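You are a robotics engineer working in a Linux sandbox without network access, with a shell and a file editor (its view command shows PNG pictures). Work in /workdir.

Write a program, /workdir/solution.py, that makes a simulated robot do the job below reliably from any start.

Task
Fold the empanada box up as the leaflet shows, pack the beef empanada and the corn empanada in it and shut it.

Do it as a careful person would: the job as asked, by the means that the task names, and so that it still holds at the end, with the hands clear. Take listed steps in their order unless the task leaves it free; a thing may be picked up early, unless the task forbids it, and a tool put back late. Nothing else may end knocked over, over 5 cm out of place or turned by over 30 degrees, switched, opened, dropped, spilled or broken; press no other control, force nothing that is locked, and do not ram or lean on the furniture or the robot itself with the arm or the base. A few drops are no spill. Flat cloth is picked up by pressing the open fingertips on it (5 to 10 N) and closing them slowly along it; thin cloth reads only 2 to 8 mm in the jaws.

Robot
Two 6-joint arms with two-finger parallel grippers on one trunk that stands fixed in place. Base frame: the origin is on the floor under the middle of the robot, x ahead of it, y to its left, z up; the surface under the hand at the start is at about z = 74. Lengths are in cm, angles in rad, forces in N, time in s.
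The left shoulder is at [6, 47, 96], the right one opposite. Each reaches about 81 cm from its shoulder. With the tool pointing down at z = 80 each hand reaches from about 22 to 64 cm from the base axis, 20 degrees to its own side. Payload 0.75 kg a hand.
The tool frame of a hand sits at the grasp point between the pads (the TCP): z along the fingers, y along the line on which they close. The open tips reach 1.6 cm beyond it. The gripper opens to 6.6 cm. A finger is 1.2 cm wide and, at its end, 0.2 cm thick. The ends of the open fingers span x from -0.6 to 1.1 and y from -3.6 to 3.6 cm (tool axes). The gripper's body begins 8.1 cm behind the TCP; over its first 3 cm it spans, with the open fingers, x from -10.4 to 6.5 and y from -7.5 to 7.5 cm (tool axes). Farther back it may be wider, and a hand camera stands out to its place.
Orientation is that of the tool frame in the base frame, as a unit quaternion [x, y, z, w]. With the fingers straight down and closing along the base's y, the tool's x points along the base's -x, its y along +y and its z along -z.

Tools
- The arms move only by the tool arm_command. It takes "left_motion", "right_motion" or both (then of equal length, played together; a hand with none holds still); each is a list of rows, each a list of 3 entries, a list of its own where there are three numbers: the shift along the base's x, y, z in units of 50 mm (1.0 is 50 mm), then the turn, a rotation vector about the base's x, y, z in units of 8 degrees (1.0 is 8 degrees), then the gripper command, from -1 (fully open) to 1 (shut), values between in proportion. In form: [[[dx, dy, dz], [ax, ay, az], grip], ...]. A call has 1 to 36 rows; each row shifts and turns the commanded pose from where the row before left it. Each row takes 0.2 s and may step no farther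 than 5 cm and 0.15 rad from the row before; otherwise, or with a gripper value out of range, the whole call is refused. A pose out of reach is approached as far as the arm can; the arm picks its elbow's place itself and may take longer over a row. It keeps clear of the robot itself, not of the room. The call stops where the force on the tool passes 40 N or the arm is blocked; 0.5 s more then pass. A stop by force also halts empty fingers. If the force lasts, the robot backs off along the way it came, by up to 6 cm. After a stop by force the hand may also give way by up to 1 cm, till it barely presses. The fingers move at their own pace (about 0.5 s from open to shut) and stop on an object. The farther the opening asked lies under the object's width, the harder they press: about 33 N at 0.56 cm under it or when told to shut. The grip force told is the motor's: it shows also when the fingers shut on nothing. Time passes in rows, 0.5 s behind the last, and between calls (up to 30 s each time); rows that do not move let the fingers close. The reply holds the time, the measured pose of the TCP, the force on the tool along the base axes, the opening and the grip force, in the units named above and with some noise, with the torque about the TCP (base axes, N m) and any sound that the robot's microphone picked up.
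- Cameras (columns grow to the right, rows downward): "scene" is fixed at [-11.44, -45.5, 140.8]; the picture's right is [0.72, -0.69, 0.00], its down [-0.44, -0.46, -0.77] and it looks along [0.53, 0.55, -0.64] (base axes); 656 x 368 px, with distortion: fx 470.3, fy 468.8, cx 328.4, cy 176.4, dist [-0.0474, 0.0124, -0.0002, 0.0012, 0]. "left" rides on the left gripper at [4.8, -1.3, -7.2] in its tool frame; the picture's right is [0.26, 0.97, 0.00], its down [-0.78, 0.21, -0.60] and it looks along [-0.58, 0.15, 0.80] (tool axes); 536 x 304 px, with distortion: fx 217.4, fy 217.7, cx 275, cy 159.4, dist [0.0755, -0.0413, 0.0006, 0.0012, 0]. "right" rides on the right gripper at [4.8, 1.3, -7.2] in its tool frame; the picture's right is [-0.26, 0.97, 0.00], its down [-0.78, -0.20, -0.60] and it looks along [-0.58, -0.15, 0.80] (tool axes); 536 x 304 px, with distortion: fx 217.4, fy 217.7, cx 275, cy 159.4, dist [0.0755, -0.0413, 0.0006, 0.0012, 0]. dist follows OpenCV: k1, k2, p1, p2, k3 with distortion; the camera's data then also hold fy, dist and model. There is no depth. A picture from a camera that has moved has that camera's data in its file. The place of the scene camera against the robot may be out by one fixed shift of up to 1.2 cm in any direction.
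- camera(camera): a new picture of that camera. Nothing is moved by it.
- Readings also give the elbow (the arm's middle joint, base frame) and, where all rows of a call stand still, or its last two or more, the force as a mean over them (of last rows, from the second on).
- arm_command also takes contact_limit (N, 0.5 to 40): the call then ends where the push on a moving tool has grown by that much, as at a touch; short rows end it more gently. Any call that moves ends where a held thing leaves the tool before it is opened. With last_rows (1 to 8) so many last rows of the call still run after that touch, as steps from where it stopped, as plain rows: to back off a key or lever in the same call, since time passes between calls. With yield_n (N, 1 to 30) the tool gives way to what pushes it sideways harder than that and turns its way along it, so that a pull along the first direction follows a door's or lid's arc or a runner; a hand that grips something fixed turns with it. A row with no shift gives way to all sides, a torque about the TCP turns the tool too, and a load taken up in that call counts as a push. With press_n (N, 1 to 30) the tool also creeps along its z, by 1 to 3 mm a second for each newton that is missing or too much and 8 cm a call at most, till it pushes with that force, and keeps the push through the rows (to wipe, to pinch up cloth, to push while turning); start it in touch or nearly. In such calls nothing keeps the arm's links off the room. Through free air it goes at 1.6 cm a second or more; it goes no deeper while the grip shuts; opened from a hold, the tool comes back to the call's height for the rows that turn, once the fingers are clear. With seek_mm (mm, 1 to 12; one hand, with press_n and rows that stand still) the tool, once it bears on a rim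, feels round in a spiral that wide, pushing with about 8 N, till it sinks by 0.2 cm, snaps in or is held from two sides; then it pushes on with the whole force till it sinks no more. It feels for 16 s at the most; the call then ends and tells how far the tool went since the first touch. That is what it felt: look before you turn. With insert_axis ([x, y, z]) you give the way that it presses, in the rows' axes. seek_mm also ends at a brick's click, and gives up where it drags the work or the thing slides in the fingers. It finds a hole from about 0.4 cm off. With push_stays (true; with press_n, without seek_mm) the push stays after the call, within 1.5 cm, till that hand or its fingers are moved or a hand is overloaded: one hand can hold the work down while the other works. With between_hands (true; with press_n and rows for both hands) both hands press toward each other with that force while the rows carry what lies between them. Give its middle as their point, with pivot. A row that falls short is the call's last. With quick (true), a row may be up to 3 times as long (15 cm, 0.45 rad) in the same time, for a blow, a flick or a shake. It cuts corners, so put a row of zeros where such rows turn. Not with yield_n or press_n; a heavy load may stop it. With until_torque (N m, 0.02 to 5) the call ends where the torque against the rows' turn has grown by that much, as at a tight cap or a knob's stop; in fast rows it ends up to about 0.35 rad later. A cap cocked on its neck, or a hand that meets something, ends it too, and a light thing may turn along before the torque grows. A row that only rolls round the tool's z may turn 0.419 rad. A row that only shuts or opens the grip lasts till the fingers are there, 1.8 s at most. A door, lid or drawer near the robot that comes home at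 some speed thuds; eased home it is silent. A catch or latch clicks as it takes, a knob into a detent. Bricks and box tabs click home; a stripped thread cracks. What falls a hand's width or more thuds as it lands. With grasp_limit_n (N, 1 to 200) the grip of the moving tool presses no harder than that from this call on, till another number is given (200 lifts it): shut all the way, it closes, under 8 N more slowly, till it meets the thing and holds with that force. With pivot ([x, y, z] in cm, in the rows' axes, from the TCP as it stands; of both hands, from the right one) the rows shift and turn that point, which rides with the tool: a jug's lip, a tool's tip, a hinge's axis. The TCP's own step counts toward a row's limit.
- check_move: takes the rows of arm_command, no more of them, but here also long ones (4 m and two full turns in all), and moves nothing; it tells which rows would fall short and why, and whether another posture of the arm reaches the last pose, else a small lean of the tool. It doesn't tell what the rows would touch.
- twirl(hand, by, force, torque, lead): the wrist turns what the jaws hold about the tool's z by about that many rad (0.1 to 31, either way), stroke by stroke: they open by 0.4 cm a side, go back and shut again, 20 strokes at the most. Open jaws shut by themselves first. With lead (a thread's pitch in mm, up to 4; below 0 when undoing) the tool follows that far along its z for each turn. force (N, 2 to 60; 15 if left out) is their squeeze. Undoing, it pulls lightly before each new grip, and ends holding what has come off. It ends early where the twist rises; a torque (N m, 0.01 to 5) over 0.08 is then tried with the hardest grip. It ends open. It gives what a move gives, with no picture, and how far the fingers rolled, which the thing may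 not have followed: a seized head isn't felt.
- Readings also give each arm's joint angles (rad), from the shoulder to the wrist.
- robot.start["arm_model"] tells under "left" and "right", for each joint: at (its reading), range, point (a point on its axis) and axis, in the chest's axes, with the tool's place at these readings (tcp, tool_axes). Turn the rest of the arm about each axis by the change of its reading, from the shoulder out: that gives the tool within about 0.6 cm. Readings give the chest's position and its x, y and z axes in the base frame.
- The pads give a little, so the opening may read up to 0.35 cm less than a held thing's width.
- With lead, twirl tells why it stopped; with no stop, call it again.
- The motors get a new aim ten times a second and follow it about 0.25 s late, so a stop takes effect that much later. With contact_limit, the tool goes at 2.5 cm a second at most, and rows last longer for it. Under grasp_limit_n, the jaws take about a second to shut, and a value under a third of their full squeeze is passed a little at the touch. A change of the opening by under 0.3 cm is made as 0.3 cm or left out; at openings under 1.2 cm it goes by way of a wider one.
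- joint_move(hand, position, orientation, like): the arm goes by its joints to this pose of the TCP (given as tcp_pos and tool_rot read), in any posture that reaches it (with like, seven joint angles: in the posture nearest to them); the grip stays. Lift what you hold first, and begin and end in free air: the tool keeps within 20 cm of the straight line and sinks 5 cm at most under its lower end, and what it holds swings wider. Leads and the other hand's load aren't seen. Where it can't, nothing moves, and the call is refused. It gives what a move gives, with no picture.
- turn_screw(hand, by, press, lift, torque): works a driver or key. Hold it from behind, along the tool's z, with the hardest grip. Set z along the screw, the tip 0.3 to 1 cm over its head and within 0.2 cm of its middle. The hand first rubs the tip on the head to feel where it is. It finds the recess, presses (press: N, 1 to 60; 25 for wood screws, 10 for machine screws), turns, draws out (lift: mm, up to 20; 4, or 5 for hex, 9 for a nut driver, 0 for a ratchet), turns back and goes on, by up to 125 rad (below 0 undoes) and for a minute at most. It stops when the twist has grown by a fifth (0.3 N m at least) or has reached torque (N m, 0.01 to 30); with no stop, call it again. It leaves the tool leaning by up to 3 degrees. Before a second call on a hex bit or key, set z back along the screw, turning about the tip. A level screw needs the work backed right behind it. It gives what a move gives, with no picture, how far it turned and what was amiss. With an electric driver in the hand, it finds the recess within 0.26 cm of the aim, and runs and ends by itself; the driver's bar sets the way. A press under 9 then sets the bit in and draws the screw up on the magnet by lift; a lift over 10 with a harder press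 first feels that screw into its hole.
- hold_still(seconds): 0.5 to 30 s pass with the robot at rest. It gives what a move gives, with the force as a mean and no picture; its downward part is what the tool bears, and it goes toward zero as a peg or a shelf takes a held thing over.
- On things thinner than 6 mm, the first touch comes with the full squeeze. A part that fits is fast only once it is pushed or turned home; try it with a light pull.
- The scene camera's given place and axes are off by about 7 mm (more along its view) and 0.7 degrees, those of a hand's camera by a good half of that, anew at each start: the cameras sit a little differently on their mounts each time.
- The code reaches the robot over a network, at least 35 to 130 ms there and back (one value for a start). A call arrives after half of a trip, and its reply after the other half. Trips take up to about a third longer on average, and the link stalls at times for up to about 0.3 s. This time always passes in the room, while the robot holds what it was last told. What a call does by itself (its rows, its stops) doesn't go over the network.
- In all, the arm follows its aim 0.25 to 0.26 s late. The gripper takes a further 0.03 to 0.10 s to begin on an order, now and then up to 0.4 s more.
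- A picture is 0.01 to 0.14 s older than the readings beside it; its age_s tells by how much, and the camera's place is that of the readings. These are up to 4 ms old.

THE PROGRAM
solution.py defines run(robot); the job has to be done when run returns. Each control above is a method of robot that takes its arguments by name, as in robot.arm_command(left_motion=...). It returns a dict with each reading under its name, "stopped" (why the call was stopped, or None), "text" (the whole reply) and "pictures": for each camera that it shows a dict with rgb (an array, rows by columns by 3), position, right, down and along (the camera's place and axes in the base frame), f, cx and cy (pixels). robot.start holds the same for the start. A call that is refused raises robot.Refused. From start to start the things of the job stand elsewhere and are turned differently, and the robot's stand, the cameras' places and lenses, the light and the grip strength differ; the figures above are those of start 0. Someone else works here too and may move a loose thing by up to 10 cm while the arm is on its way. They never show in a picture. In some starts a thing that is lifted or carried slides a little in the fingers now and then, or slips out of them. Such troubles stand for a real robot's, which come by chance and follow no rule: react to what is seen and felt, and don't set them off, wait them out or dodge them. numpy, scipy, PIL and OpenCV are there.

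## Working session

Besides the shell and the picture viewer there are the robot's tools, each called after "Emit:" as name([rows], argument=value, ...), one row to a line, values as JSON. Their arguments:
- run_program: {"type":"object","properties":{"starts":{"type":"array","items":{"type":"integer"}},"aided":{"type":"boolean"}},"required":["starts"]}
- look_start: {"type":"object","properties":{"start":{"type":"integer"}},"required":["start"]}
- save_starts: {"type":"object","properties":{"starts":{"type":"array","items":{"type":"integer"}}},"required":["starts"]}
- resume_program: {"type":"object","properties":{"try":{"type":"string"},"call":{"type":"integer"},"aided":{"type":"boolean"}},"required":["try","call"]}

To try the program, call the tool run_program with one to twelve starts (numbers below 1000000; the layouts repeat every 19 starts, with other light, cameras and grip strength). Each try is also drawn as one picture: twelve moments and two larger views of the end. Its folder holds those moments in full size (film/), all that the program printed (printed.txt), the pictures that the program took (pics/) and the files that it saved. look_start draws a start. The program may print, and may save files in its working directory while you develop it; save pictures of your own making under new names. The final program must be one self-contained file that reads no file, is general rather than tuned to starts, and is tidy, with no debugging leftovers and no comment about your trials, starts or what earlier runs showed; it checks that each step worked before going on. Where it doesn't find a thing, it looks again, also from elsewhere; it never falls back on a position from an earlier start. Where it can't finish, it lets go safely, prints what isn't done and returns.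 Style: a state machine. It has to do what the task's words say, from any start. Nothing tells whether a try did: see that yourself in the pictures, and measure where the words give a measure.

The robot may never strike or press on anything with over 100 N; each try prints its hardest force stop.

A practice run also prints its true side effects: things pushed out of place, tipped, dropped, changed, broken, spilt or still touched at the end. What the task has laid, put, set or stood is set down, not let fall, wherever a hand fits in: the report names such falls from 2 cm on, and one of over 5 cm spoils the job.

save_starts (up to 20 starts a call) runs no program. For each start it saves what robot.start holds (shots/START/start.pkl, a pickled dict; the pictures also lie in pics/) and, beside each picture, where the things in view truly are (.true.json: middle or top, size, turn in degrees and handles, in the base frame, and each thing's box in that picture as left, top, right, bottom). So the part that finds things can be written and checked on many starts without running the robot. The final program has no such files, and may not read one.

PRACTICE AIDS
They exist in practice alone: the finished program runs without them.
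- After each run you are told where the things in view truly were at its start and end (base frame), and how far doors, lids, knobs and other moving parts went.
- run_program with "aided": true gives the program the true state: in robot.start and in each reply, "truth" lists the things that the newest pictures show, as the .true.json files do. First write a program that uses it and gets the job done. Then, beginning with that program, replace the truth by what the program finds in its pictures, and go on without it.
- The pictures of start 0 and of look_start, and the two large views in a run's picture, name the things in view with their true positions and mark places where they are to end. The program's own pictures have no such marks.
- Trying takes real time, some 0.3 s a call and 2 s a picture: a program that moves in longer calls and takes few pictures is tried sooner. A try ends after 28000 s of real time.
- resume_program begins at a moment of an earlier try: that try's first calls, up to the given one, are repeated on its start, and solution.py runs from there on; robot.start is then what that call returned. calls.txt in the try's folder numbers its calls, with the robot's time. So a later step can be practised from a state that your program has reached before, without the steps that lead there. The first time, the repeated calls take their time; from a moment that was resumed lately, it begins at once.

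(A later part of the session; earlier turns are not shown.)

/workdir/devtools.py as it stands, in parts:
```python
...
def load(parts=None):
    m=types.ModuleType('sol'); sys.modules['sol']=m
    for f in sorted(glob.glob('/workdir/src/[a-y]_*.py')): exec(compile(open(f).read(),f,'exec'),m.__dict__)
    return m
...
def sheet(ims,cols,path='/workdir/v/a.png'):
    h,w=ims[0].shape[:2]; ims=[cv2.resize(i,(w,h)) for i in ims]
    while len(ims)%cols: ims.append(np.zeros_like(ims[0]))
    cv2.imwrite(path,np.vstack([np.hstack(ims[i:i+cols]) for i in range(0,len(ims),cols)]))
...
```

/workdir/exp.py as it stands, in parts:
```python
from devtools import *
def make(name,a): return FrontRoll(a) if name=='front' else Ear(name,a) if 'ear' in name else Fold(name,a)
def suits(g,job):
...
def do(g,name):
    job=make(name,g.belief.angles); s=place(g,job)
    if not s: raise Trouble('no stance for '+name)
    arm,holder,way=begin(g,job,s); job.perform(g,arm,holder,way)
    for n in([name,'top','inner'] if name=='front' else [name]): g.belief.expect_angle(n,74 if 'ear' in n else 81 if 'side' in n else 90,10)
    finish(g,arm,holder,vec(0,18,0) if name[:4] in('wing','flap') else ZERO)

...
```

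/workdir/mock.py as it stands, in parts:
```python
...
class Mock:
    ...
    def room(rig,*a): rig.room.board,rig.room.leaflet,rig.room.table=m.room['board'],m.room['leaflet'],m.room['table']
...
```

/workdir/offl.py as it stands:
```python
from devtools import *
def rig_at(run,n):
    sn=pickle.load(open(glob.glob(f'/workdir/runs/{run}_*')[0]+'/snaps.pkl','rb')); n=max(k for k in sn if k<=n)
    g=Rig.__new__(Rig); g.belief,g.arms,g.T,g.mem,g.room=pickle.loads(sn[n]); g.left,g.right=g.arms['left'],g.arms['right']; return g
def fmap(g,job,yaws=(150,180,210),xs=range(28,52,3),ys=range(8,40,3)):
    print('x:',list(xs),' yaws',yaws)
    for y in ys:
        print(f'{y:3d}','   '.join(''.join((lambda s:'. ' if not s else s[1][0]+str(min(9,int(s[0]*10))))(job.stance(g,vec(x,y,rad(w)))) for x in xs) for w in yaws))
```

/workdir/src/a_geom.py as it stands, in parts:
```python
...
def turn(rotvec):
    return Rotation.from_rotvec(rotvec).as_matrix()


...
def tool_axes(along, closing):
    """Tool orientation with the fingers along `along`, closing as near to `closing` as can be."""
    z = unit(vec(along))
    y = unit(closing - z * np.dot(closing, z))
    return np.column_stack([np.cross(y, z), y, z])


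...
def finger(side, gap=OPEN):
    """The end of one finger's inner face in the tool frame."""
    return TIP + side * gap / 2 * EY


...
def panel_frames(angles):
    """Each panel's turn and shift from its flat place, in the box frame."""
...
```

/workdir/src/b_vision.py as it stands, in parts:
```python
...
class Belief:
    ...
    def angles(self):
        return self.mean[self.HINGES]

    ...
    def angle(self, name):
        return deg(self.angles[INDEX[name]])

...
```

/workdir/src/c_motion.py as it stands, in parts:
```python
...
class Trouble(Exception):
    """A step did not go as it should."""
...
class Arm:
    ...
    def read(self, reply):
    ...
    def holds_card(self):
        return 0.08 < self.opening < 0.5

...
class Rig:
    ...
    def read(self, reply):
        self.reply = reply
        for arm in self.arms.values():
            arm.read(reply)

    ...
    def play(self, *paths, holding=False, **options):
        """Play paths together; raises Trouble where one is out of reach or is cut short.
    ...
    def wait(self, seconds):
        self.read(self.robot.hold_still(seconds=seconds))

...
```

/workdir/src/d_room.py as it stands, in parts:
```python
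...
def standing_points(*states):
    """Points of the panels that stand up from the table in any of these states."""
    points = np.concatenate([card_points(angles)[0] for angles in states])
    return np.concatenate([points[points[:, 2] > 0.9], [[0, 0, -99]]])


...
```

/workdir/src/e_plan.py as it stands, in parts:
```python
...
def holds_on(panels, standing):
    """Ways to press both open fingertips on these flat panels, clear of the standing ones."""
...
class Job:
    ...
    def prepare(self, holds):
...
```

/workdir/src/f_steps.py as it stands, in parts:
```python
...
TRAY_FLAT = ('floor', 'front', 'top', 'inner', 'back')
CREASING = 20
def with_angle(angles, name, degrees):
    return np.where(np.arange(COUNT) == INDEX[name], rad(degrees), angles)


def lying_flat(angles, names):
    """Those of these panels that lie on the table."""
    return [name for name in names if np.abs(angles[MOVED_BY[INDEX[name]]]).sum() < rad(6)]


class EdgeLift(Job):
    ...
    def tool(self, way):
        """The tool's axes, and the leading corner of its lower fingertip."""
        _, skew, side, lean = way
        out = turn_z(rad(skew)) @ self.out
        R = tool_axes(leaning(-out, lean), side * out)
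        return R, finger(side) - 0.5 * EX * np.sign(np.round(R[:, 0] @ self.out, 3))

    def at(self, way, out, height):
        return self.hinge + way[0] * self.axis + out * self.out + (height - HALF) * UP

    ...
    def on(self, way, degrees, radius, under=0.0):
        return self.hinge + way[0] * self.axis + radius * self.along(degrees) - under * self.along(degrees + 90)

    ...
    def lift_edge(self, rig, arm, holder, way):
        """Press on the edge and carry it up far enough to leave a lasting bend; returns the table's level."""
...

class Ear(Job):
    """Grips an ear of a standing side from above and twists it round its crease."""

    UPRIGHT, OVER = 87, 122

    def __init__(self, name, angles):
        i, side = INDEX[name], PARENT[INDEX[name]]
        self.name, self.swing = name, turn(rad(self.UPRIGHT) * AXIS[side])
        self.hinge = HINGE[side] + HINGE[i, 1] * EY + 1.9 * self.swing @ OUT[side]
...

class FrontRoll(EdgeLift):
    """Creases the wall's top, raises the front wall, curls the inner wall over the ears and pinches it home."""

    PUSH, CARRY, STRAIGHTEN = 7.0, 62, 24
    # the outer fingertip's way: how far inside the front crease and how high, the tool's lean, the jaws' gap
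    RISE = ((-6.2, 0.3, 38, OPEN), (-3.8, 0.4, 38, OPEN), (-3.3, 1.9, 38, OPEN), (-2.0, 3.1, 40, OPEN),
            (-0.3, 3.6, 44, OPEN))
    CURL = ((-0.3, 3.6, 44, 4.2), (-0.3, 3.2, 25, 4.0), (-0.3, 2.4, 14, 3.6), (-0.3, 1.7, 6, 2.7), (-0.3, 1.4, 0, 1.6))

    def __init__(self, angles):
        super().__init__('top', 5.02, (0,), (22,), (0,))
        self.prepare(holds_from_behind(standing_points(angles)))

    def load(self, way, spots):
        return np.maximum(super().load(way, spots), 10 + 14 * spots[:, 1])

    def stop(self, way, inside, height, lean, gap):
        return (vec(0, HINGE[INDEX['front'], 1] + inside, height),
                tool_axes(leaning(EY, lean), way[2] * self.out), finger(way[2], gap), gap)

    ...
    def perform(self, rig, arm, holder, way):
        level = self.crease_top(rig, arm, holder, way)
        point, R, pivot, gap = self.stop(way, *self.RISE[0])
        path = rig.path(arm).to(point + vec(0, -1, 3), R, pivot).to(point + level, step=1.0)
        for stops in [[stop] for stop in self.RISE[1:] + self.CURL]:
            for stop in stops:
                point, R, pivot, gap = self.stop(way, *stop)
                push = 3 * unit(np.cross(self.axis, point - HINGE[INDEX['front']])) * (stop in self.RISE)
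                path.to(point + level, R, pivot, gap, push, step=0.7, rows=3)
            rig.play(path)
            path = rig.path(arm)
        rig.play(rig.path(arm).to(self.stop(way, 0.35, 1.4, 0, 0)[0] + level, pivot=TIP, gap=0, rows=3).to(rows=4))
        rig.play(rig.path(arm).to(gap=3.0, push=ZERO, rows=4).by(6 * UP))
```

Emit:
resume_program(try="035_start0", call=197, aided=true)

```text
start 0: the program ran to its end; ended at 744 s after 19 calls; force stops 0; side effects: ebox is still touched; picture: runs/040_start0/film.png
truly, at the start (base frame, cm): empanada box middle [41.8, 21.8, 74.1], turned 164.0 degrees; beef empanada middle [34.4, -21.6, 76.1], turned 32.0 degrees; empanada box inside top [41.7, 21.7, 74.3], turned 164.0 degrees; corn empanada middle [38.7, -30.7, 76.1], turned 17.0 degrees; serving board middle [36.5, -26.1, 74.4], turned 25.0 degrees; empanada box lid flap middle [34.0, -5.3, 74.1], turned to 0.0 degrees (shut 90.0, open 0.0); empanada box left lid wing middle [45.4, 0.4, 74.1], turned to 0.0 degrees (shut 90.0, open 0.0); empanada box lid middle [36.5, 3.3, 74.1], turned to 0.0 degrees (shut 90.0, open 0.0); empanada box right back ear middle [29.1, 15.2, 74.1], turned to 0.0 degrees (shut 90.0, open 0.0); empanada box back wall middle [39.1, 12.3, 74.1], turned to -0.0 degrees (shut 90.0, open 0.0); empanada box right lid wing middle [27.3, 5.6, 74.1], turned to 0.0 degrees (shut 90.0, open 0.0); empanada box right side middle [31.8, 24.7, 74.1], turned to 0.0 degrees (shut 90.0, open 0.0); empanada box left back ear middle [49.1, 9.5, 74.1], turned to 0.0 degrees (shut 90.0, open 0.0); empanada box left side middle [51.8, 19.0, 74.1], turned to 0.0 degrees (shut 90.0, open 0.0); empanada box front wall middle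 [44.5, 31.4, 74.1], turned to -0.0 degrees (shut 90.0, open 0.0); empanada box right front ear middle [34.6, 34.5, 74.1], turned to -0.0 degrees (shut 90.0, open 0.0)
truly, at the end (base frame, cm): empanada box middle [30.3, 17.4, 74.1], turned -178.0 degrees; empanada box inside top [30.3, 17.3, 74.3], turned -178.0 degrees; corn empanada middle [38.7, -30.7, 76.1], turned 17.0 degrees; empanada box inner wall middle [30.1, 25.9, 79.2], turned to 32.5 degrees (shut 90.0, open 0.0); empanada box back wall middle [30.6, 7.5, 74.1], turned to 0.0 degrees (shut 90.0, open 0.0); empanada box right back ear middle [24.4, 8.8, 76.6], turned to 62.2 degrees (shut 90.0, open 0.0); empanada box wall top middle [30.0, 28.0, 77.8], turned to 68.7 degrees (shut 90.0, open 0.0); empanada box front wall middle [30.1, 26.6, 75.8], turned to 47.8 degrees (shut 90.0, open 0.0); empanada box left back ear middle [36.6, 9.5, 76.7], turned to 72.0 degrees (shut 90.0, open 0.0); empanada box left front ear middle [35.8, 25.4, 76.8], turned to 79.6 degrees (shut 90.0, open 0.0); empanada box right side middle [21.9, 17.2, 76.4], turned to 83.6 degrees (shut 90.0, open 0.0); empanada box right front ear middle [24.5, 25.0, 76.7], turned to 81.2 degrees (shut 90.0, open 0.0); empanada box left side middle [38.8, 17.7, 76.4], turned to 81.7 degrees (shut 90.0, open 0.0); empanada box lid middle [30.9, -1.9, 74.2], turned to -0.0 degrees (shut 90.0, open 0.0); empanada box right lid wing middle [21.5, -2.4, 74.2], turned to 0.1 degrees (shut 90.0, open 0.0); empanada box left lid wing middle [40.3, -1.9, 74.2], turned to 0.2 degrees (shut 90.0, open 0.0)
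truly, parts that move: empanada box lid flap turns from 90 (shut) to 0 (open) degrees: 0 at the start, 0 to 0 on the way, 0 at the end; empanada box left lid wing turns from 90 (shut) to 0 (open) degrees: 0 at the start, 0 to 0.2 on the way, 0.2 at the end; empanada box lid turns from 90 (shut) to 0 (open) degrees: 0 at the start, -0.1 to 0 on the way, -0 at the end; empanada box right back ear turns from 90 (shut) to 0 (open) degrees: 0 at the start, 0 to 67.6 on the way, 62.2 at the end; empanada box back wall turns from 90 (shut) to 0 (open) degrees: -0 at the start, -0 to 1.2 on the way, 0 at the end; empanada box right lid wing turns from 90 (shut) to 0 (open) degrees: 0 at the start, 0 to 0.1 on the way, 0.1 at the end; empanada box right side turns from 90 (shut) to 0 (open) degrees: 0 at the start, 0 to 92.1 on the way, 83.6 at the end; empanada box left back ear turns from 90 (shut) to 0 (open) degrees: 0 at the start, 0 to 72 on the way, 72 at the end
```

```bash
cd /workdir; ./ll 22 | cut -c1-220
```

```text
/workdir/runs/040_start0
198 touch_down |l e[0.28,-0.19,-0.01] 0.5 F[2,-1,8] | 30.4,17.9,-177 z0.1 t1 F=-0.9 B=1.2 S+=92 S-=82 Ef+=72 Ef-=72 Eb+=68 Eb-=72
199 lift_edge |l e[0.09,0.23,-0.09] 0.7 F[3,-5,-2] |r e[-0.39,0.32,-0.02] 0.7 F[0,6,25] | 30.4,17.7,-178 F=6 T=43 I=15 B=0 S+=84 Eb+=62
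200 crease_top |l e[-0.13,0.17,0.09] 0.9 F[1,-8,2] |r e[-0.39,0.32,-0.01] 0.5 F[-2,-0,24] | 30.4,17.7,-178 F=9 T=112 I=10 Ef-=73
201 wait 30.4,17.7,-178 T=116 I=8 Ef+=76 Ef-=77
202 crease_top |l e[0.03,-0.08,0.05] 0.3 F[-0,3,3] o0.21/33 | 30.4,17.7,-178 F=0.6 T=89 I=6 Ef+=72 Ef-=73
203 crease_top |l e[0.07,0.02,0.24] 0.2 F[-0,2,-0] o0.18/33 | 30.4,17.7,-178 F=25 T=71 I=1.6 S+=81 S-=80
204 crease_top |l e[0.01,-0.19,0.06] 0.7 F[1,1,1] | 30.4,17.7,-178 F=14 T=68 I=1.4
205 perform |l e[-0.09,-0.06,0.29] 0.7 F[3,-3,1] | 30.4,17.7,-178 
206 perform |l e[-0.11,0.12,0.23] 0.5 F[-1,-2,-7] | 30.4,17.7,-178 F=35 S+=80
207 perform |l e[-0.08,-0.08,0.2] 0.4 F[0,-4,-4] | 30.4,17.7,-178 F=56 S+=76 S-=76 Ef+=78 Ef-=78
208 perform |l e[-0.05,-0.09,0.22] 0.5 F[2,-7,2] | 30.4,17.7,-178 F=82 T=60 I=0.9 S-=75 Ef+=95 Ef-=95
209 perform |l e[0.06,-0.07,0.21] 0.7 F[-1,-1,4] o4.21/0 | 30.4,17.7,-178 F=83 T=63 I=0.5 S+=78 S-=77 Ef-=96
210 perform |l e[0.08,0.06,0.29] 0.6 F[2,-2,0] o3.93/1 | 30.4,17.7,-178 F=87 T=81 I=4.4 S+=86 S-=86 Ef+=103 Ef-=105
211 perform |l e[-0.14,0.18,0.56] 0.8 F[5,-5,12] o3.64/0 | 30.4,17.7,-178 T=95 I=13 S+=91 S-=92 Ef+=96 Ef-=98
212 STOP at key 2 stopped in row 3 (left hand): the held thing left the tool; the commanded pose is now the measured one 30.4,17.7,-178 F=88 T=98 I=45 S+=90 S-=90 Ef+=90 Ef-=90
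213 perform |l e[-0.22,0.23,0.44] 0.9 F[4,-2,2] o2.57/3 | 30.3,17.6,-178 
214 perform |l e[-0.27,0.59,0.77] 1.3 F[6,-5,12] o1.82/13 | 30.3,17.5,-178 F=89 I=60
215 perform |l e[-0.24,0.74,0.79] 1.7 F[-1,5,1] o1.77/33 | 30.3,17.5,-178 T=96 I=62
216 perform |l e[-0.13,0.29,0.49] 1.1 F[1,-1,-4] o2.96/0 | 30.3,17.4,-178 F=48 T=69 I=32 S+=84 S-=82 Ef+=81 Ef-=80
```

```bash
cd /workdir; ls runs/035_start0/*.png | tr '\n' ' ' | sed 's/runs.035_start0.//g'; python3 - <<'E'
from devtools import *
import pickle
ims=[]
for f in ['runs/035_start0/v197_left.pkl']+sorted(glob.glob('runs/020_start0/v0*_left.pkl'))[:3]:
    d=pickle.load(open(f,'rb')); ims.append(cv2.resize(d['pic']['rgb'][...,::-1],None,fx=1.4,fy=1.4,interpolation=cv2.INTER_CUBIC))
sheet(ims,2)
E
```

```text
film.png p029_left.png p035_left.png p040_right.png p053_left.png p056_left.png p062_left.png p067_left.png p076_left.png p079_left.png p085_left.png p091_right.png p104_left.png p109_left.png p118_left.png p123_left.png p132_left.png p137_left.png p146_left.png p149_left.png p155_left.png p160_left.png p169_left.png p174_left.png p183_left.png p186_left.png p192_left.png p197_left.png 
```

View /workdir/v/a.png

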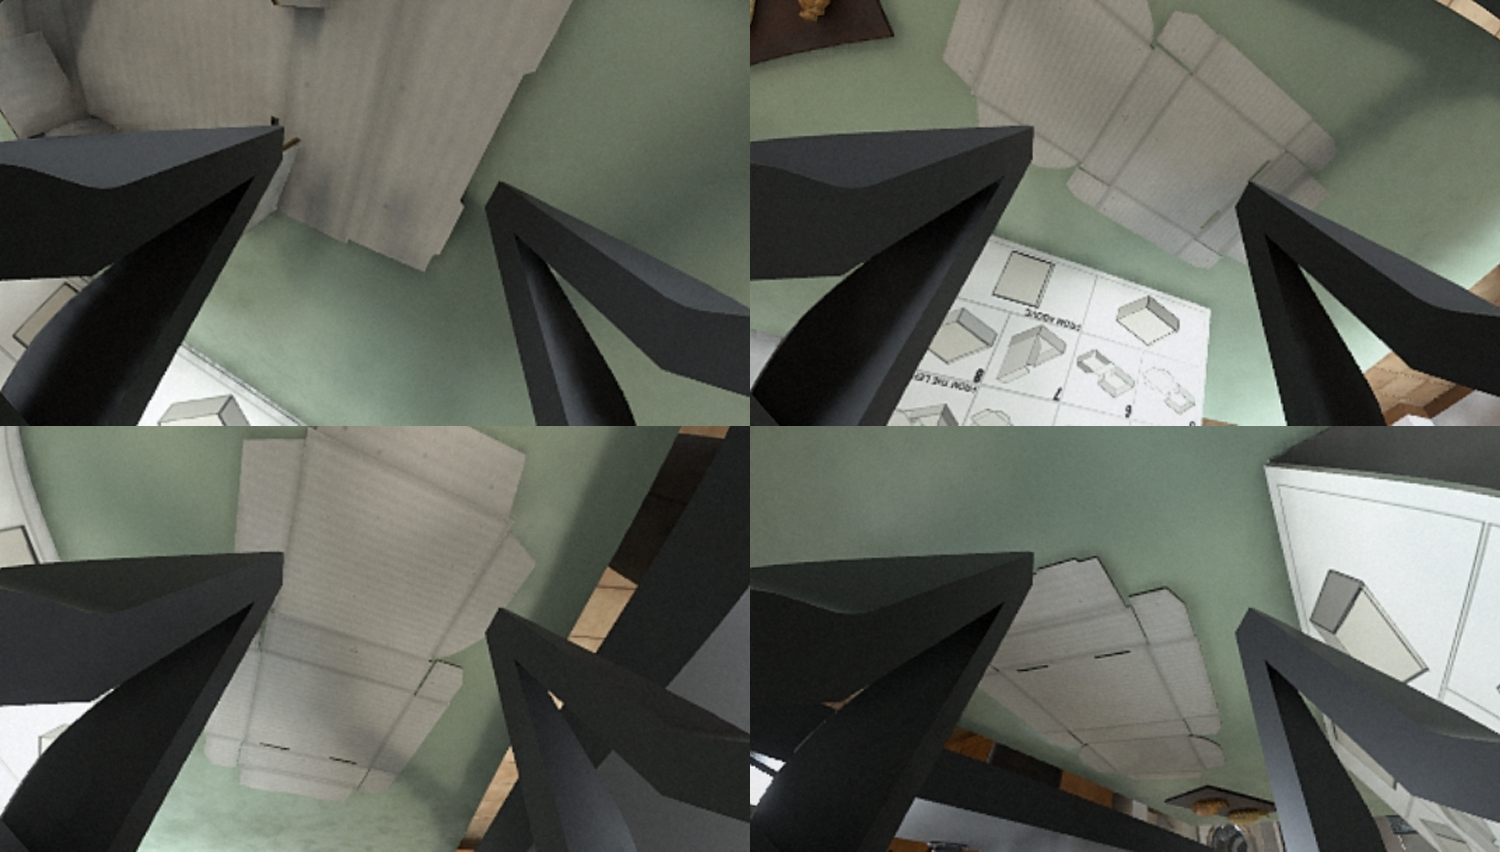

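```bash
cd /workdir; python3 - <<'E'
s=open('src/f_steps.py').read()
s=s.replace("(-0.3, 2.4, 14, 3.6), (-0.3, 1.7, 6, 2.7), (-0.3, 1.4, 0, 1.6))","(-0.3, 2.2, 12, 4.0), (-0.3, 0.7, 0, 4.0), (-0.3, 0.9, 0, 2.6), (-0.3, 1.1, 0, 1.9), (-0.3, 1.1, 0, 1.4))")
s=s.replace("self.stop(way, 0.35, 1.4, 0, 0)[0] + level, pivot=TIP","self.stop(way, 0.35, 1.1, 0, 0)[0] + level, pivot=TIP")
open('src/f_steps.py','w').write(s)
E
```

```text
(no output)
```

Emit:
resume_program(try="035_start0", call=197, aided=true)

```text
start 0: the program ran to its end; ended at 748 s after 21 calls; force stops 0; side effects: ebox is still touched; picture: runs/041_start0/film.png
truly, at the start (base frame, cm): empanada box middle [41.8, 21.8, 74.1], turned 164.0 degrees; beef empanada middle [34.4, -21.6, 76.1], turned 32.0 degrees; empanada box inside top [41.7, 21.7, 74.3], turned 164.0 degrees; corn empanada middle [38.7, -30.7, 76.1], turned 17.0 degrees; serving board middle [36.5, -26.1, 74.4], turned 25.0 degrees; empanada box lid flap middle [34.0, -5.3, 74.1], turned to 0.0 degrees (shut 90.0, open 0.0); empanada box left lid wing middle [45.4, 0.4, 74.1], turned to 0.0 degrees (shut 90.0, open 0.0); empanada box lid middle [36.5, 3.3, 74.1], turned to 0.0 degrees (shut 90.0, open 0.0); empanada box right back ear middle [29.1, 15.2, 74.1], turned to 0.0 degrees (shut 90.0, open 0.0); empanada box back wall middle [39.1, 12.3, 74.1], turned to -0.0 degrees (shut 90.0, open 0.0); empanada box right lid wing middle [27.3, 5.6, 74.1], turned to 0.0 degrees (shut 90.0, open 0.0); empanada box right side middle [31.8, 24.7, 74.1], turned to 0.0 degrees (shut 90.0, open 0.0); empanada box left back ear middle [49.1, 9.5, 74.1], turned to 0.0 degrees (shut 90.0, open 0.0); empanada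 box left side middle [51.8, 19.0, 74.1], turned to 0.0 degrees (shut 90.0, open 0.0); empanada box front wall middle [44.5, 31.4, 74.1], turned to -0.0 degrees (shut 90.0, open 0.0); empanada box right front ear middle [34.6, 34.5, 74.1], turned to -0.0 degrees (shut 90.0, open 0.0)
truly, at the end (base frame, cm): empanada box middle [30.3, 17.6, 74.1], turned -178.0 degrees; empanada box inside top [30.3, 17.4, 74.3], turned -178.0 degrees; corn empanada middle [38.7, -30.7, 76.1], turned 17.0 degrees; empanada box wall top middle [30.1, 25.0, 78.7], turned to 81.3 degrees (shut 90.0, open 0.0); empanada box back wall middle [30.7, 7.7, 74.2], turned to 0.1 degrees (shut 90.0, open 0.0); empanada box right back ear middle [24.7, 8.9, 76.4], turned to 62.1 degrees (shut 90.0, open 0.0); empanada box inner wall middle [30.1, 24.6, 76.5], turned to 97.7 degrees (shut 90.0, open 0.0); empanada box front wall middle [30.1, 25.3, 76.4], turned to 89.4 degrees (shut 90.0, open 0.0); empanada box left back ear middle [36.4, 9.7, 76.4], turned to 72.0 degrees (shut 90.0, open 0.0); empanada box left front ear middle [35.4, 25.1, 76.5], turned to 89.6 degrees (shut 90.0, open 0.0); empanada box right side middle [22.1, 17.3, 76.4], turned to 88.6 degrees (shut 90.0, open 0.0); empanada box right front ear middle [24.7, 24.8, 76.5], turned to 89.6 degrees (shut 90.0, open 0.0); empanada box left side middle [38.5, 17.9, 76.4], turned to 88.7 degrees (shut 90.0, open 0.0); empanada box lid middle [31.0, -1.7, 74.2], turned to -0.1 degrees (shut 90.0, open 0.0); empanada box right lid wing middle [21.6, -2.3, 74.2], turned to 0.1 degrees (shut 90.0, open 0.0); empanada box left lid wing middle [40.4, -1.7, 74.2], turned to 0.2 degrees (shut 90.0, open 0.0)
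truly, parts that move: empanada box lid flap turns from 90 (shut) to 0 (open) degrees: 0 at the start, 0 to 0 on the way, 0 at the end; empanada box left lid wing turns from 90 (shut) to 0 (open) degrees: 0 at the start, 0 to 0.2 on the way, 0.2 at the end; empanada box lid turns from 90 (shut) to 0 (open) degrees: 0 at the start, -0.1 to 0 on the way, -0.1 at the end; empanada box right back ear turns from 90 (shut) to 0 (open) degrees: 0 at the start, 0 to 67.6 on the way, 62.1 at the end; empanada box back wall turns from 90 (shut) to 0 (open) degrees: -0 at the start, -0 to 1.2 on the way, 0.1 at the end; empanada box right lid wing turns from 90 (shut) to 0 (open) degrees: 0 at the start, 0 to 0.1 on the way, 0.1 at the end; empanada box right side turns from 90 (shut) to 0 (open) degrees: 0 at the start, 0 to 92.1 on the way, 88.6 at the end; empanada box left back ear turns from 90 (shut) to 0 (open) degrees: 0 at the start, 0 to 72 on the way, 72 at the end
```

```bash
cd /workdir; ./ll 16 | cut -c1-220
```

```text
/workdir/runs/041_start0
203 crease_top |l e[0.06,0.02,0.26] 0.1 F[-1,2,-0] o0.18/33 | 30.4,17.7,-178 F=25 T=71 I=1.7 S+=81 S-=80
204 crease_top |l e[0.01,-0.17,0.05] 0.4 F[0,1,1] | 30.4,17.7,-178 F=14 T=68 I=1.4
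205 perform |l e[-0.06,-0.01,0.28] 0.6 F[3,-2,2] | 30.4,17.7,-178 F=15
206 perform |l e[-0.04,0.03,0.2] 0.5 F[-0,-2,-7] | 30.4,17.7,-178 F=34
207 perform |l e[-0.07,-0.12,0.16] 0.4 F[-0,-3,-6] | 30.4,17.7,-178 F=55 S+=76 S-=76 Ef+=78 Ef-=78
208 perform |l e[-0,-0.12,0.2] 0.7 F[2,-7,2] | 30.4,17.7,-178 F=82 T=60 I=1.0 S-=75 Ef+=94 Ef-=95
209 perform |l e[0.01,-0.08,0.16] 0.5 F[-1,-1,4] o4.21/0 | 30.4,17.7,-178 T=64 I=0.7 S+=78 S-=78
210 perform |l e[0.01,0.05,0.33] 0.4 F[2,-2,1] o3.93/0 | 30.4,17.7,-178 F=87 T=81 I=4.4 S+=86 S-=85 Ef+=103 Ef-=105
211 perform |l e[-0.24,0.18,0.61] 1.1 F[5,-4,12] o3.93/1 | 30.4,17.7,-178 F=88 T=94 I=14 S+=90 S-=92 Ef+=90 Ef-=98
212 perform |l e[-0.08,0.19,0.29] 0.7 F[1,-2,4] o3.98/2 | 30.4,17.7,-178 F=89 T=98 I=37 S-=90 Ef-=90
213 STOP at key 2 stopped in row 3 (left hand): the held thing left the tool; the commanded pose is now the measured one 30.4,17.7,-178 F=88 T=97 I=58
214 perform |l e[-0.03,0.13,0.15] 0.3 F[2,-0,0] o2.5/3 | 30.3,17.7,-178 F=89 I=59
215 perform |l e[-0.01,0.42,0.21] 0.7 F[-2,5,-8] o2.16/15 | 30.3,17.7,-178 z0.1 t1 T=93 I=67 B=1.0
216 perform |l e[-0,0.58,0.26] 0.6 F[-1,3,-6] o1.92/26 | 30.3,17.7,-178 z0.1 t1 F=88 T=87 I=76 B=1.1
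217 perform |l e[-0.05,0.15,0.21] 0.5 F[-1,3,-7] o0.83/32 | 30.3,17.6,-178 F=90 T=74 I=107 B=0 S+=88 S-=88
218 perform |l e[-0.4,0.37,0.48] 1.2 F[-0,-1,-3] o3.02/0 | 30.3,17.6,-178 F=89 T=81 I=98 S+=89 S-=89 heard: click, click
```

```bash
cd /workdir
python3 - <<'E'
s=open('src/f_steps.py').read()
i=s.index('class Ear(Job)'); j=s.index('class FrontRoll')
s=s[:i]+'''class Twist(Job):
    """Grips a panel that stands free and twists it round its crease.

    The fingertips go to `spot` of the flat blank; they point along `down`, slanted toward the crease.
    """

    def __init__(self, name, angles, spot, down, slants, holds):
        self.name, self.angles, self.spot, self.down = name, angles, vec(*spot, HALF), down
        self.now = deg(angles[INDEX[name]])
        self.sweep = np.linspace(self.now, self.OVER, 4)
        self.ways = [(slant, side) for slant in slants for side in (1, -1)]
        self.prepare(holds_on(lying_flat(angles, holds), standing_points(*map(self.state, self.sweep))))

    def state(self, degrees):
        return with_angle(self.angles, self.name, degrees)

    def like(self, way):
        return -abs(way[0] - self.ways[0][0]) / 100

    def load(self, way, spots):
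        return 2 * norm(spots - self.grip(way, 90)[0], axis=1)

    def grip(self, way, degrees):
        """The fingertips' place and the tool's axes with the panel at this angle."""
        (slant, side), i = way, INDEX[self.name]
        R, t = panel_frames(self.state(degrees))
        fingers = np.cos(rad(slant)) * self.down - np.sin(rad(slant)) * OUT[i]
        return R[i] @ self.spot + t[i], R[i] @ tool_axes(fingers, side * UP)

    def hover(self, way):
        point, R = self.grip(way, self.now)
        return point - 5 * R[:, 2], R, TIP, OPEN

    def keys(self, way):
        return [(point - R @ TIP, R, 3) for point, R in (self.grip(way, a) for a in self.sweep)]

    def twist(self, rig, arm, way, seconds):
        def turning(start, end):
            path = rig.path(arm)
            for degrees in np.linspace(start, end, 2 + int(abs(end - start) / 7))[1:]:
                path.put(*self.grip(way, degrees))
            return path

        point, R = self.grip(way, self.now)
        rig.play(rig.path(arm).to(point - 3.5 * R[:, 2], R, TIP, 5.5).to(point, step=1.2).to(gap=0, rows=5).to(rows=2))
        if not arm.holds_card():
            raise Trouble(f'the {self.name} is not in the fingers')
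        rig.play(turning(self.now, self.OVER), holding=True)
        rig.wait(seconds)
        path = turning(self.OVER, 0.6 * self.OVER).to(gap=3.0, rows=4)
        rig.play(path.by(-5 * path.R[:, 2], step=1.5))

    def perform(self, rig, arm, holder, way):
        self.twist(rig, arm, way, CREASING)


class Ear(Twist):
    """Folds an ear of a standing side in, so that it will spring against the wall that comes up behind it."""

    OVER = 122

    def __init__(self, name, angles):
        i, side = INDEX[name], PARENT[INDEX[name]]
        spot = HINGE[side] + HINGE[i, 1] * EY + 1.9 * OUT[side] + 2.9 * OUT[i]
        super().__init__(name, with_angle(angles, NAMES[side], 87), spot[:2], -OUT[side], (0, 15, -15),
                         TRAY_FLAT + ('lid',))


class Wing(Twist):
    """Bends a wing of the raised lid forward, then pushes it over and pinches it flat against the lid."""

    OVER = 118
    # the front finger's way: how far out from the lid's middle, how far before the lid, the jaws' gap
    PINCH = ((12.3, 2.3, 4.0), (6.6, 2.3, 4.0), (5.3, 1.9, 2.1), (5.2, 0.5, 0))

    def __init__(self, name, angles):
        super().__init__(name, angles, (10.0 * OUT[INDEX[name], 0], 22.8), -EY, (22, 32), ('floor',))

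    def stop(self, way, out, before, gap, higher=0.0):
        R, t = (part[INDEX['lid']] for part in panel_frames(self.angles))
        point = vec(out * np.sign(self.spot[0]), 21.9 + higher, HALF + before)
        return R @ point + t, R @ tool_axes(-EY, way[1] * UP), finger(way[1], gap), gap

    def keys(self, way):
        stops = (self.stop(way, *stop) for stop in (self.PINCH[0], self.PINCH[-1]))
        return super().keys(way) + [(point - R @ pivot, R, gap) for point, R, pivot, gap in stops]

    def perform(self, rig, arm, holder, way):
        if self.now < 55:
            self.twist(rig, arm, way, 5)
        path = rig.path(arm).to(*self.stop(way, *self.PINCH[0], 5.0))
        for stop in self.PINCH:
            path.to(*self.stop(way, *stop), step=0.8, rows=3)
            rig.play(path); path = rig.path(arm)
        rig.wait(5)
        path = rig.path(arm).to(*self.stop(way, *self.PINCH[1]), rows=4).to(*self.stop(way, *self.PINCH[0]), step=1.2)
        rig.play(path.to(*self.stop(way, *self.PINCH[0], 9.0)))


class Flap(Twist):
    """Bends the flap of the raised lid, drawing the lid back meanwhile so that the hand has less far to turn."""

    OVER, DRAWN_BACK = 104, 16

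    def __init__(self, angles):
        super().__init__('flap', angles, (0, 27.7), EX, (90, 70, 110), ('floor',))

    def state(self, degrees):
        rest = deg(self.angles[INDEX['back']])
        return with_angle(super().state(degrees), 'back', np.interp(degrees, (62, self.OVER), (rest, self.DRAWN_BACK)))


class LidLift(EdgeLift):
    """Lifts the lid by the flap's edge and stands it up once, so that it stays in the air."""

    PUSH, CARRY, OVER = 5.0, 7, 95

    def __init__(self, angles):
        super().__init__('back', 22.38, (-3.5, 0, 3.5), (22,))
        self.prepare(holds_on(['floor'], standing_points(angles, with_angle(angles, 'back', self.OVER))))

    def under(self, way, degrees):
        return (self.on(way, degrees, 19.7, HALF), *self.tool((*way[:3], np.interp(degrees, (40, 95), (40, 22)))))

    def keys(self, way):
        stops = [(self.at(way, self.width + 1, 0), *self.tool(way))] + [self.under(way, a) for a in (9, 50, self.OVER)]
        return [(point - R @ pivot, R, OPEN) for point, R, pivot in stops]

    def perform(self, rig, arm, holder, way):
        self.lift_edge(rig, arm, holder, way)
        path = rig.path(arm).to(R=self.under(way, 9)[1], push=-2 * self.out).to(*self.under(way, 9), push=ZERO, step=0.7)
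        rig.play(path, rig.path(holder).to(push=-HOLD_FORCE * UP, rows=4)); path = rig.path(arm)
        for degrees in np.linspace(14, self.OVER, 14):
            path.to(*self.under(way, degrees))
        rig.play(path)
        rig.wait(CREASING)
        path = rig.path(arm)
        for degrees in np.linspace(self.OVER, 44, 9):
            path.to(*self.under(way, degrees))
        rig.play(path.by(-6 * path.R[:, 2]))


'''+s[j:]
s=s.replace("(-0.3, 0.7, 0, 4.0), (-0.3, 0.9, 0, 2.6), (-0.3, 1.1, 0, 1.9), (-0.3, 1.1, 0, 1.4))","(-0.3, 0.5, -3, 4.0), (-0.3, 0.5, -3, 2.6))")
s=s.replace("self.stop(way, 0.35, 1.1, 0, 0)[0] + level, pivot=TIP, gap=0, rows=3)","self.stop(way, 0.35, 0.5, 0, 0)[0] + level, self.stop(way, 0, 0, 0, 0)[1], TIP, 0, rows=3)")
open('src/f_steps.py','w').write(s)
s=open('exp.py').read()
s=s.replace("def make(name,a): return FrontRoll(a) if name=='front' else","def make(name,a): return FrontRoll(a) if name=='front' else LidLift(a) if name=='back' else Flap(a) if name=='flap' else Wing(name,a) if 'wing' in name else")
s=s.replace("74 if 'ear' in n else 81 if 'side' in n else 90,10)","74 if 'ear' in n else 81 if 'side' in n else 50 if n=='back' else 60 if n=='flap' else 90,10)")
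s=s.replace("vec(0,18,0) if name[:4] in('wing','flap') else ZERO","vec(0,12,5) if name[:4] in('wing','flap','back') else ZERO")
open('exp.py','w').write(s)
E
python3 - <<'E'
from offl import *
g=rig_at('041',218); a=g.belief.angles.copy()
for n,v in dict(front=90,top=82,inner=98).items(): a=with_angle(a,n,v)
for e in'+-':
    for n,v in{'side':89,'front ear':90,'back ear':72}.items(): a=with_angle(a,n+e,v)
print(g.room.board,g.room.leaflet)
ys=range(10,42,5); yaws=(140,160,180,200)
j=LidLift(a); print('lift',len(j.holds)); fmap(g,j,yaws,ys=ys)
a=with_angle(a,'back',50)
for e in'+-': j=Wing('wing'+e,a); print('wing',e); fmap(g,j,yaws,ys=ys)
print('flap'); fmap(g,Flap(a),yaws,ys=ys)
E
```

```text
[ 37.11111111 -27.11111111   0.47777778] [63.55555556 16.11111111 -0.11111111]
lift 14
x: [28, 31, 34, 37, 40, 43, 46, 49]  yaws (140, 160, 180, 200)
 10 . . . . . r0. .    . . . . . . . .    . . . . . . . .    . . r0r5r2. . . 
 15 . . . . . . . .    . . . . . . . .    . . . . . . . .    . . . . . . . . 
 20 . . . . . . . .    . . . . . . . .    . . . . . . . .    . . . . . . . . 
 25 . . . . . . . .    . . . . . . . .    . . . . . . . .    . . . . . . . . 
 30 . . . . . . . .    . . . . . . . .    . . . . . . . .    . . . . . . . . 
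 35 . . . . . . . .    . . . . . . . .    . . . . . . . .    . . . . . . . . 
 40 . . . . . . . .    . . . . . . . .    . . . . . . . .    . . . . . . . . 
wing +
x: [28, 31, 34, 37, 40, 43, 46, 49]  yaws (140, 160, 180, 200)
 10 . . . . . r5r7r6   . . . . . . . r2   . r0r3r5r9r6r1.    r8r9r9r9r9r9r9r7
 15 . . . . . r5r9r9   . . . . . . r2r5   . . . . . . . .    r2r6r9r9r9r9. . 
 20 . . . . . r5r2.    . . . r0r6r7r9r9   . r0r9r9r9r4. .    . r3r7r9r8. . . 
 25 . . . . . . . .    . . . r0r8r9r3.    . r0r7r5r3r0. .    . r2r5. . . . . 
 30 . . . . . . . .    . . . . . . . .    . r0. . . . . .    . . . . . . . . 
 35 . . . . . . . .    . . . . . . . .    . . . . . . . .    . . . . . . . . 
 40 . . . . . . . .    . . . . . . . .    . . . . . . . .    . . . . . . . . 
wing -
x: [28, 31, 34, 37, 40, 43, 46, 49]  yaws (140, 160, 180, 200)
 10 . . . . . . . r1   . r1r6r9r9r9r9r9   r9r9r9r9r2. . .    . . . . . . . . 
 15 . . . . . r0r4r7   . r0r5r9r9r9r9.    r9r9r9. . . . .    . . . . . . . . 
 20 r6r5r3r3r4r7r9r9   r0r3r8r9r9r9r2.    r9r9. . . . . .    . . . . . . . . 
 25 r9r9r9r9r9r9r0.    r7r9r9r9. . . .    . . . . . . . .    . . . . . . . . 
 30 r5r8. . . . . .    r9r3. . . . . .    . . . . . . . .    . . . . . . . . 
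 35 . . . . . . . .    . . . . . . . .    . . . . . . . .    . . . . . . . . 
 40 . . . . . . . .    . . . . . . . .    . . . . . . . .    . . . . . . . . 
flap
x: [28, 31, 34, 37, 40, 43, 46, 49]  yaws (140, 160, 180, 200)
 10 . . . r3r9r8r9r5   r0r9r9r9r9r9r9r1   r9r9r9r9r8r9r9r9   r9r9r9r9r9r9r9r6
 15 . . . r3r9r9. .    r0r9r9r9r9r9. .    r9r9r9r3r6r9r7.    r9r9r9r9r9r6. . 
 20 . . . . . . . .    r0. . . . . . .    . . r1r3. . . .    r9r9r9. . . . . 
 25 . . . . . . . .    . . . . . . . .    . . . . . . . .    . . . . . . . . 
 30 . . . . . . . .    . . . . . . . .    . . . . . . . .    . . . . . . . . 
 35 . . . . . . . .    . . . . . . . .    . . . . . . . .    . . . . . . . . 
 40 . . . . . . . .    . . . . . . . .    . . . . . . . .    . . . . . . . . 
```

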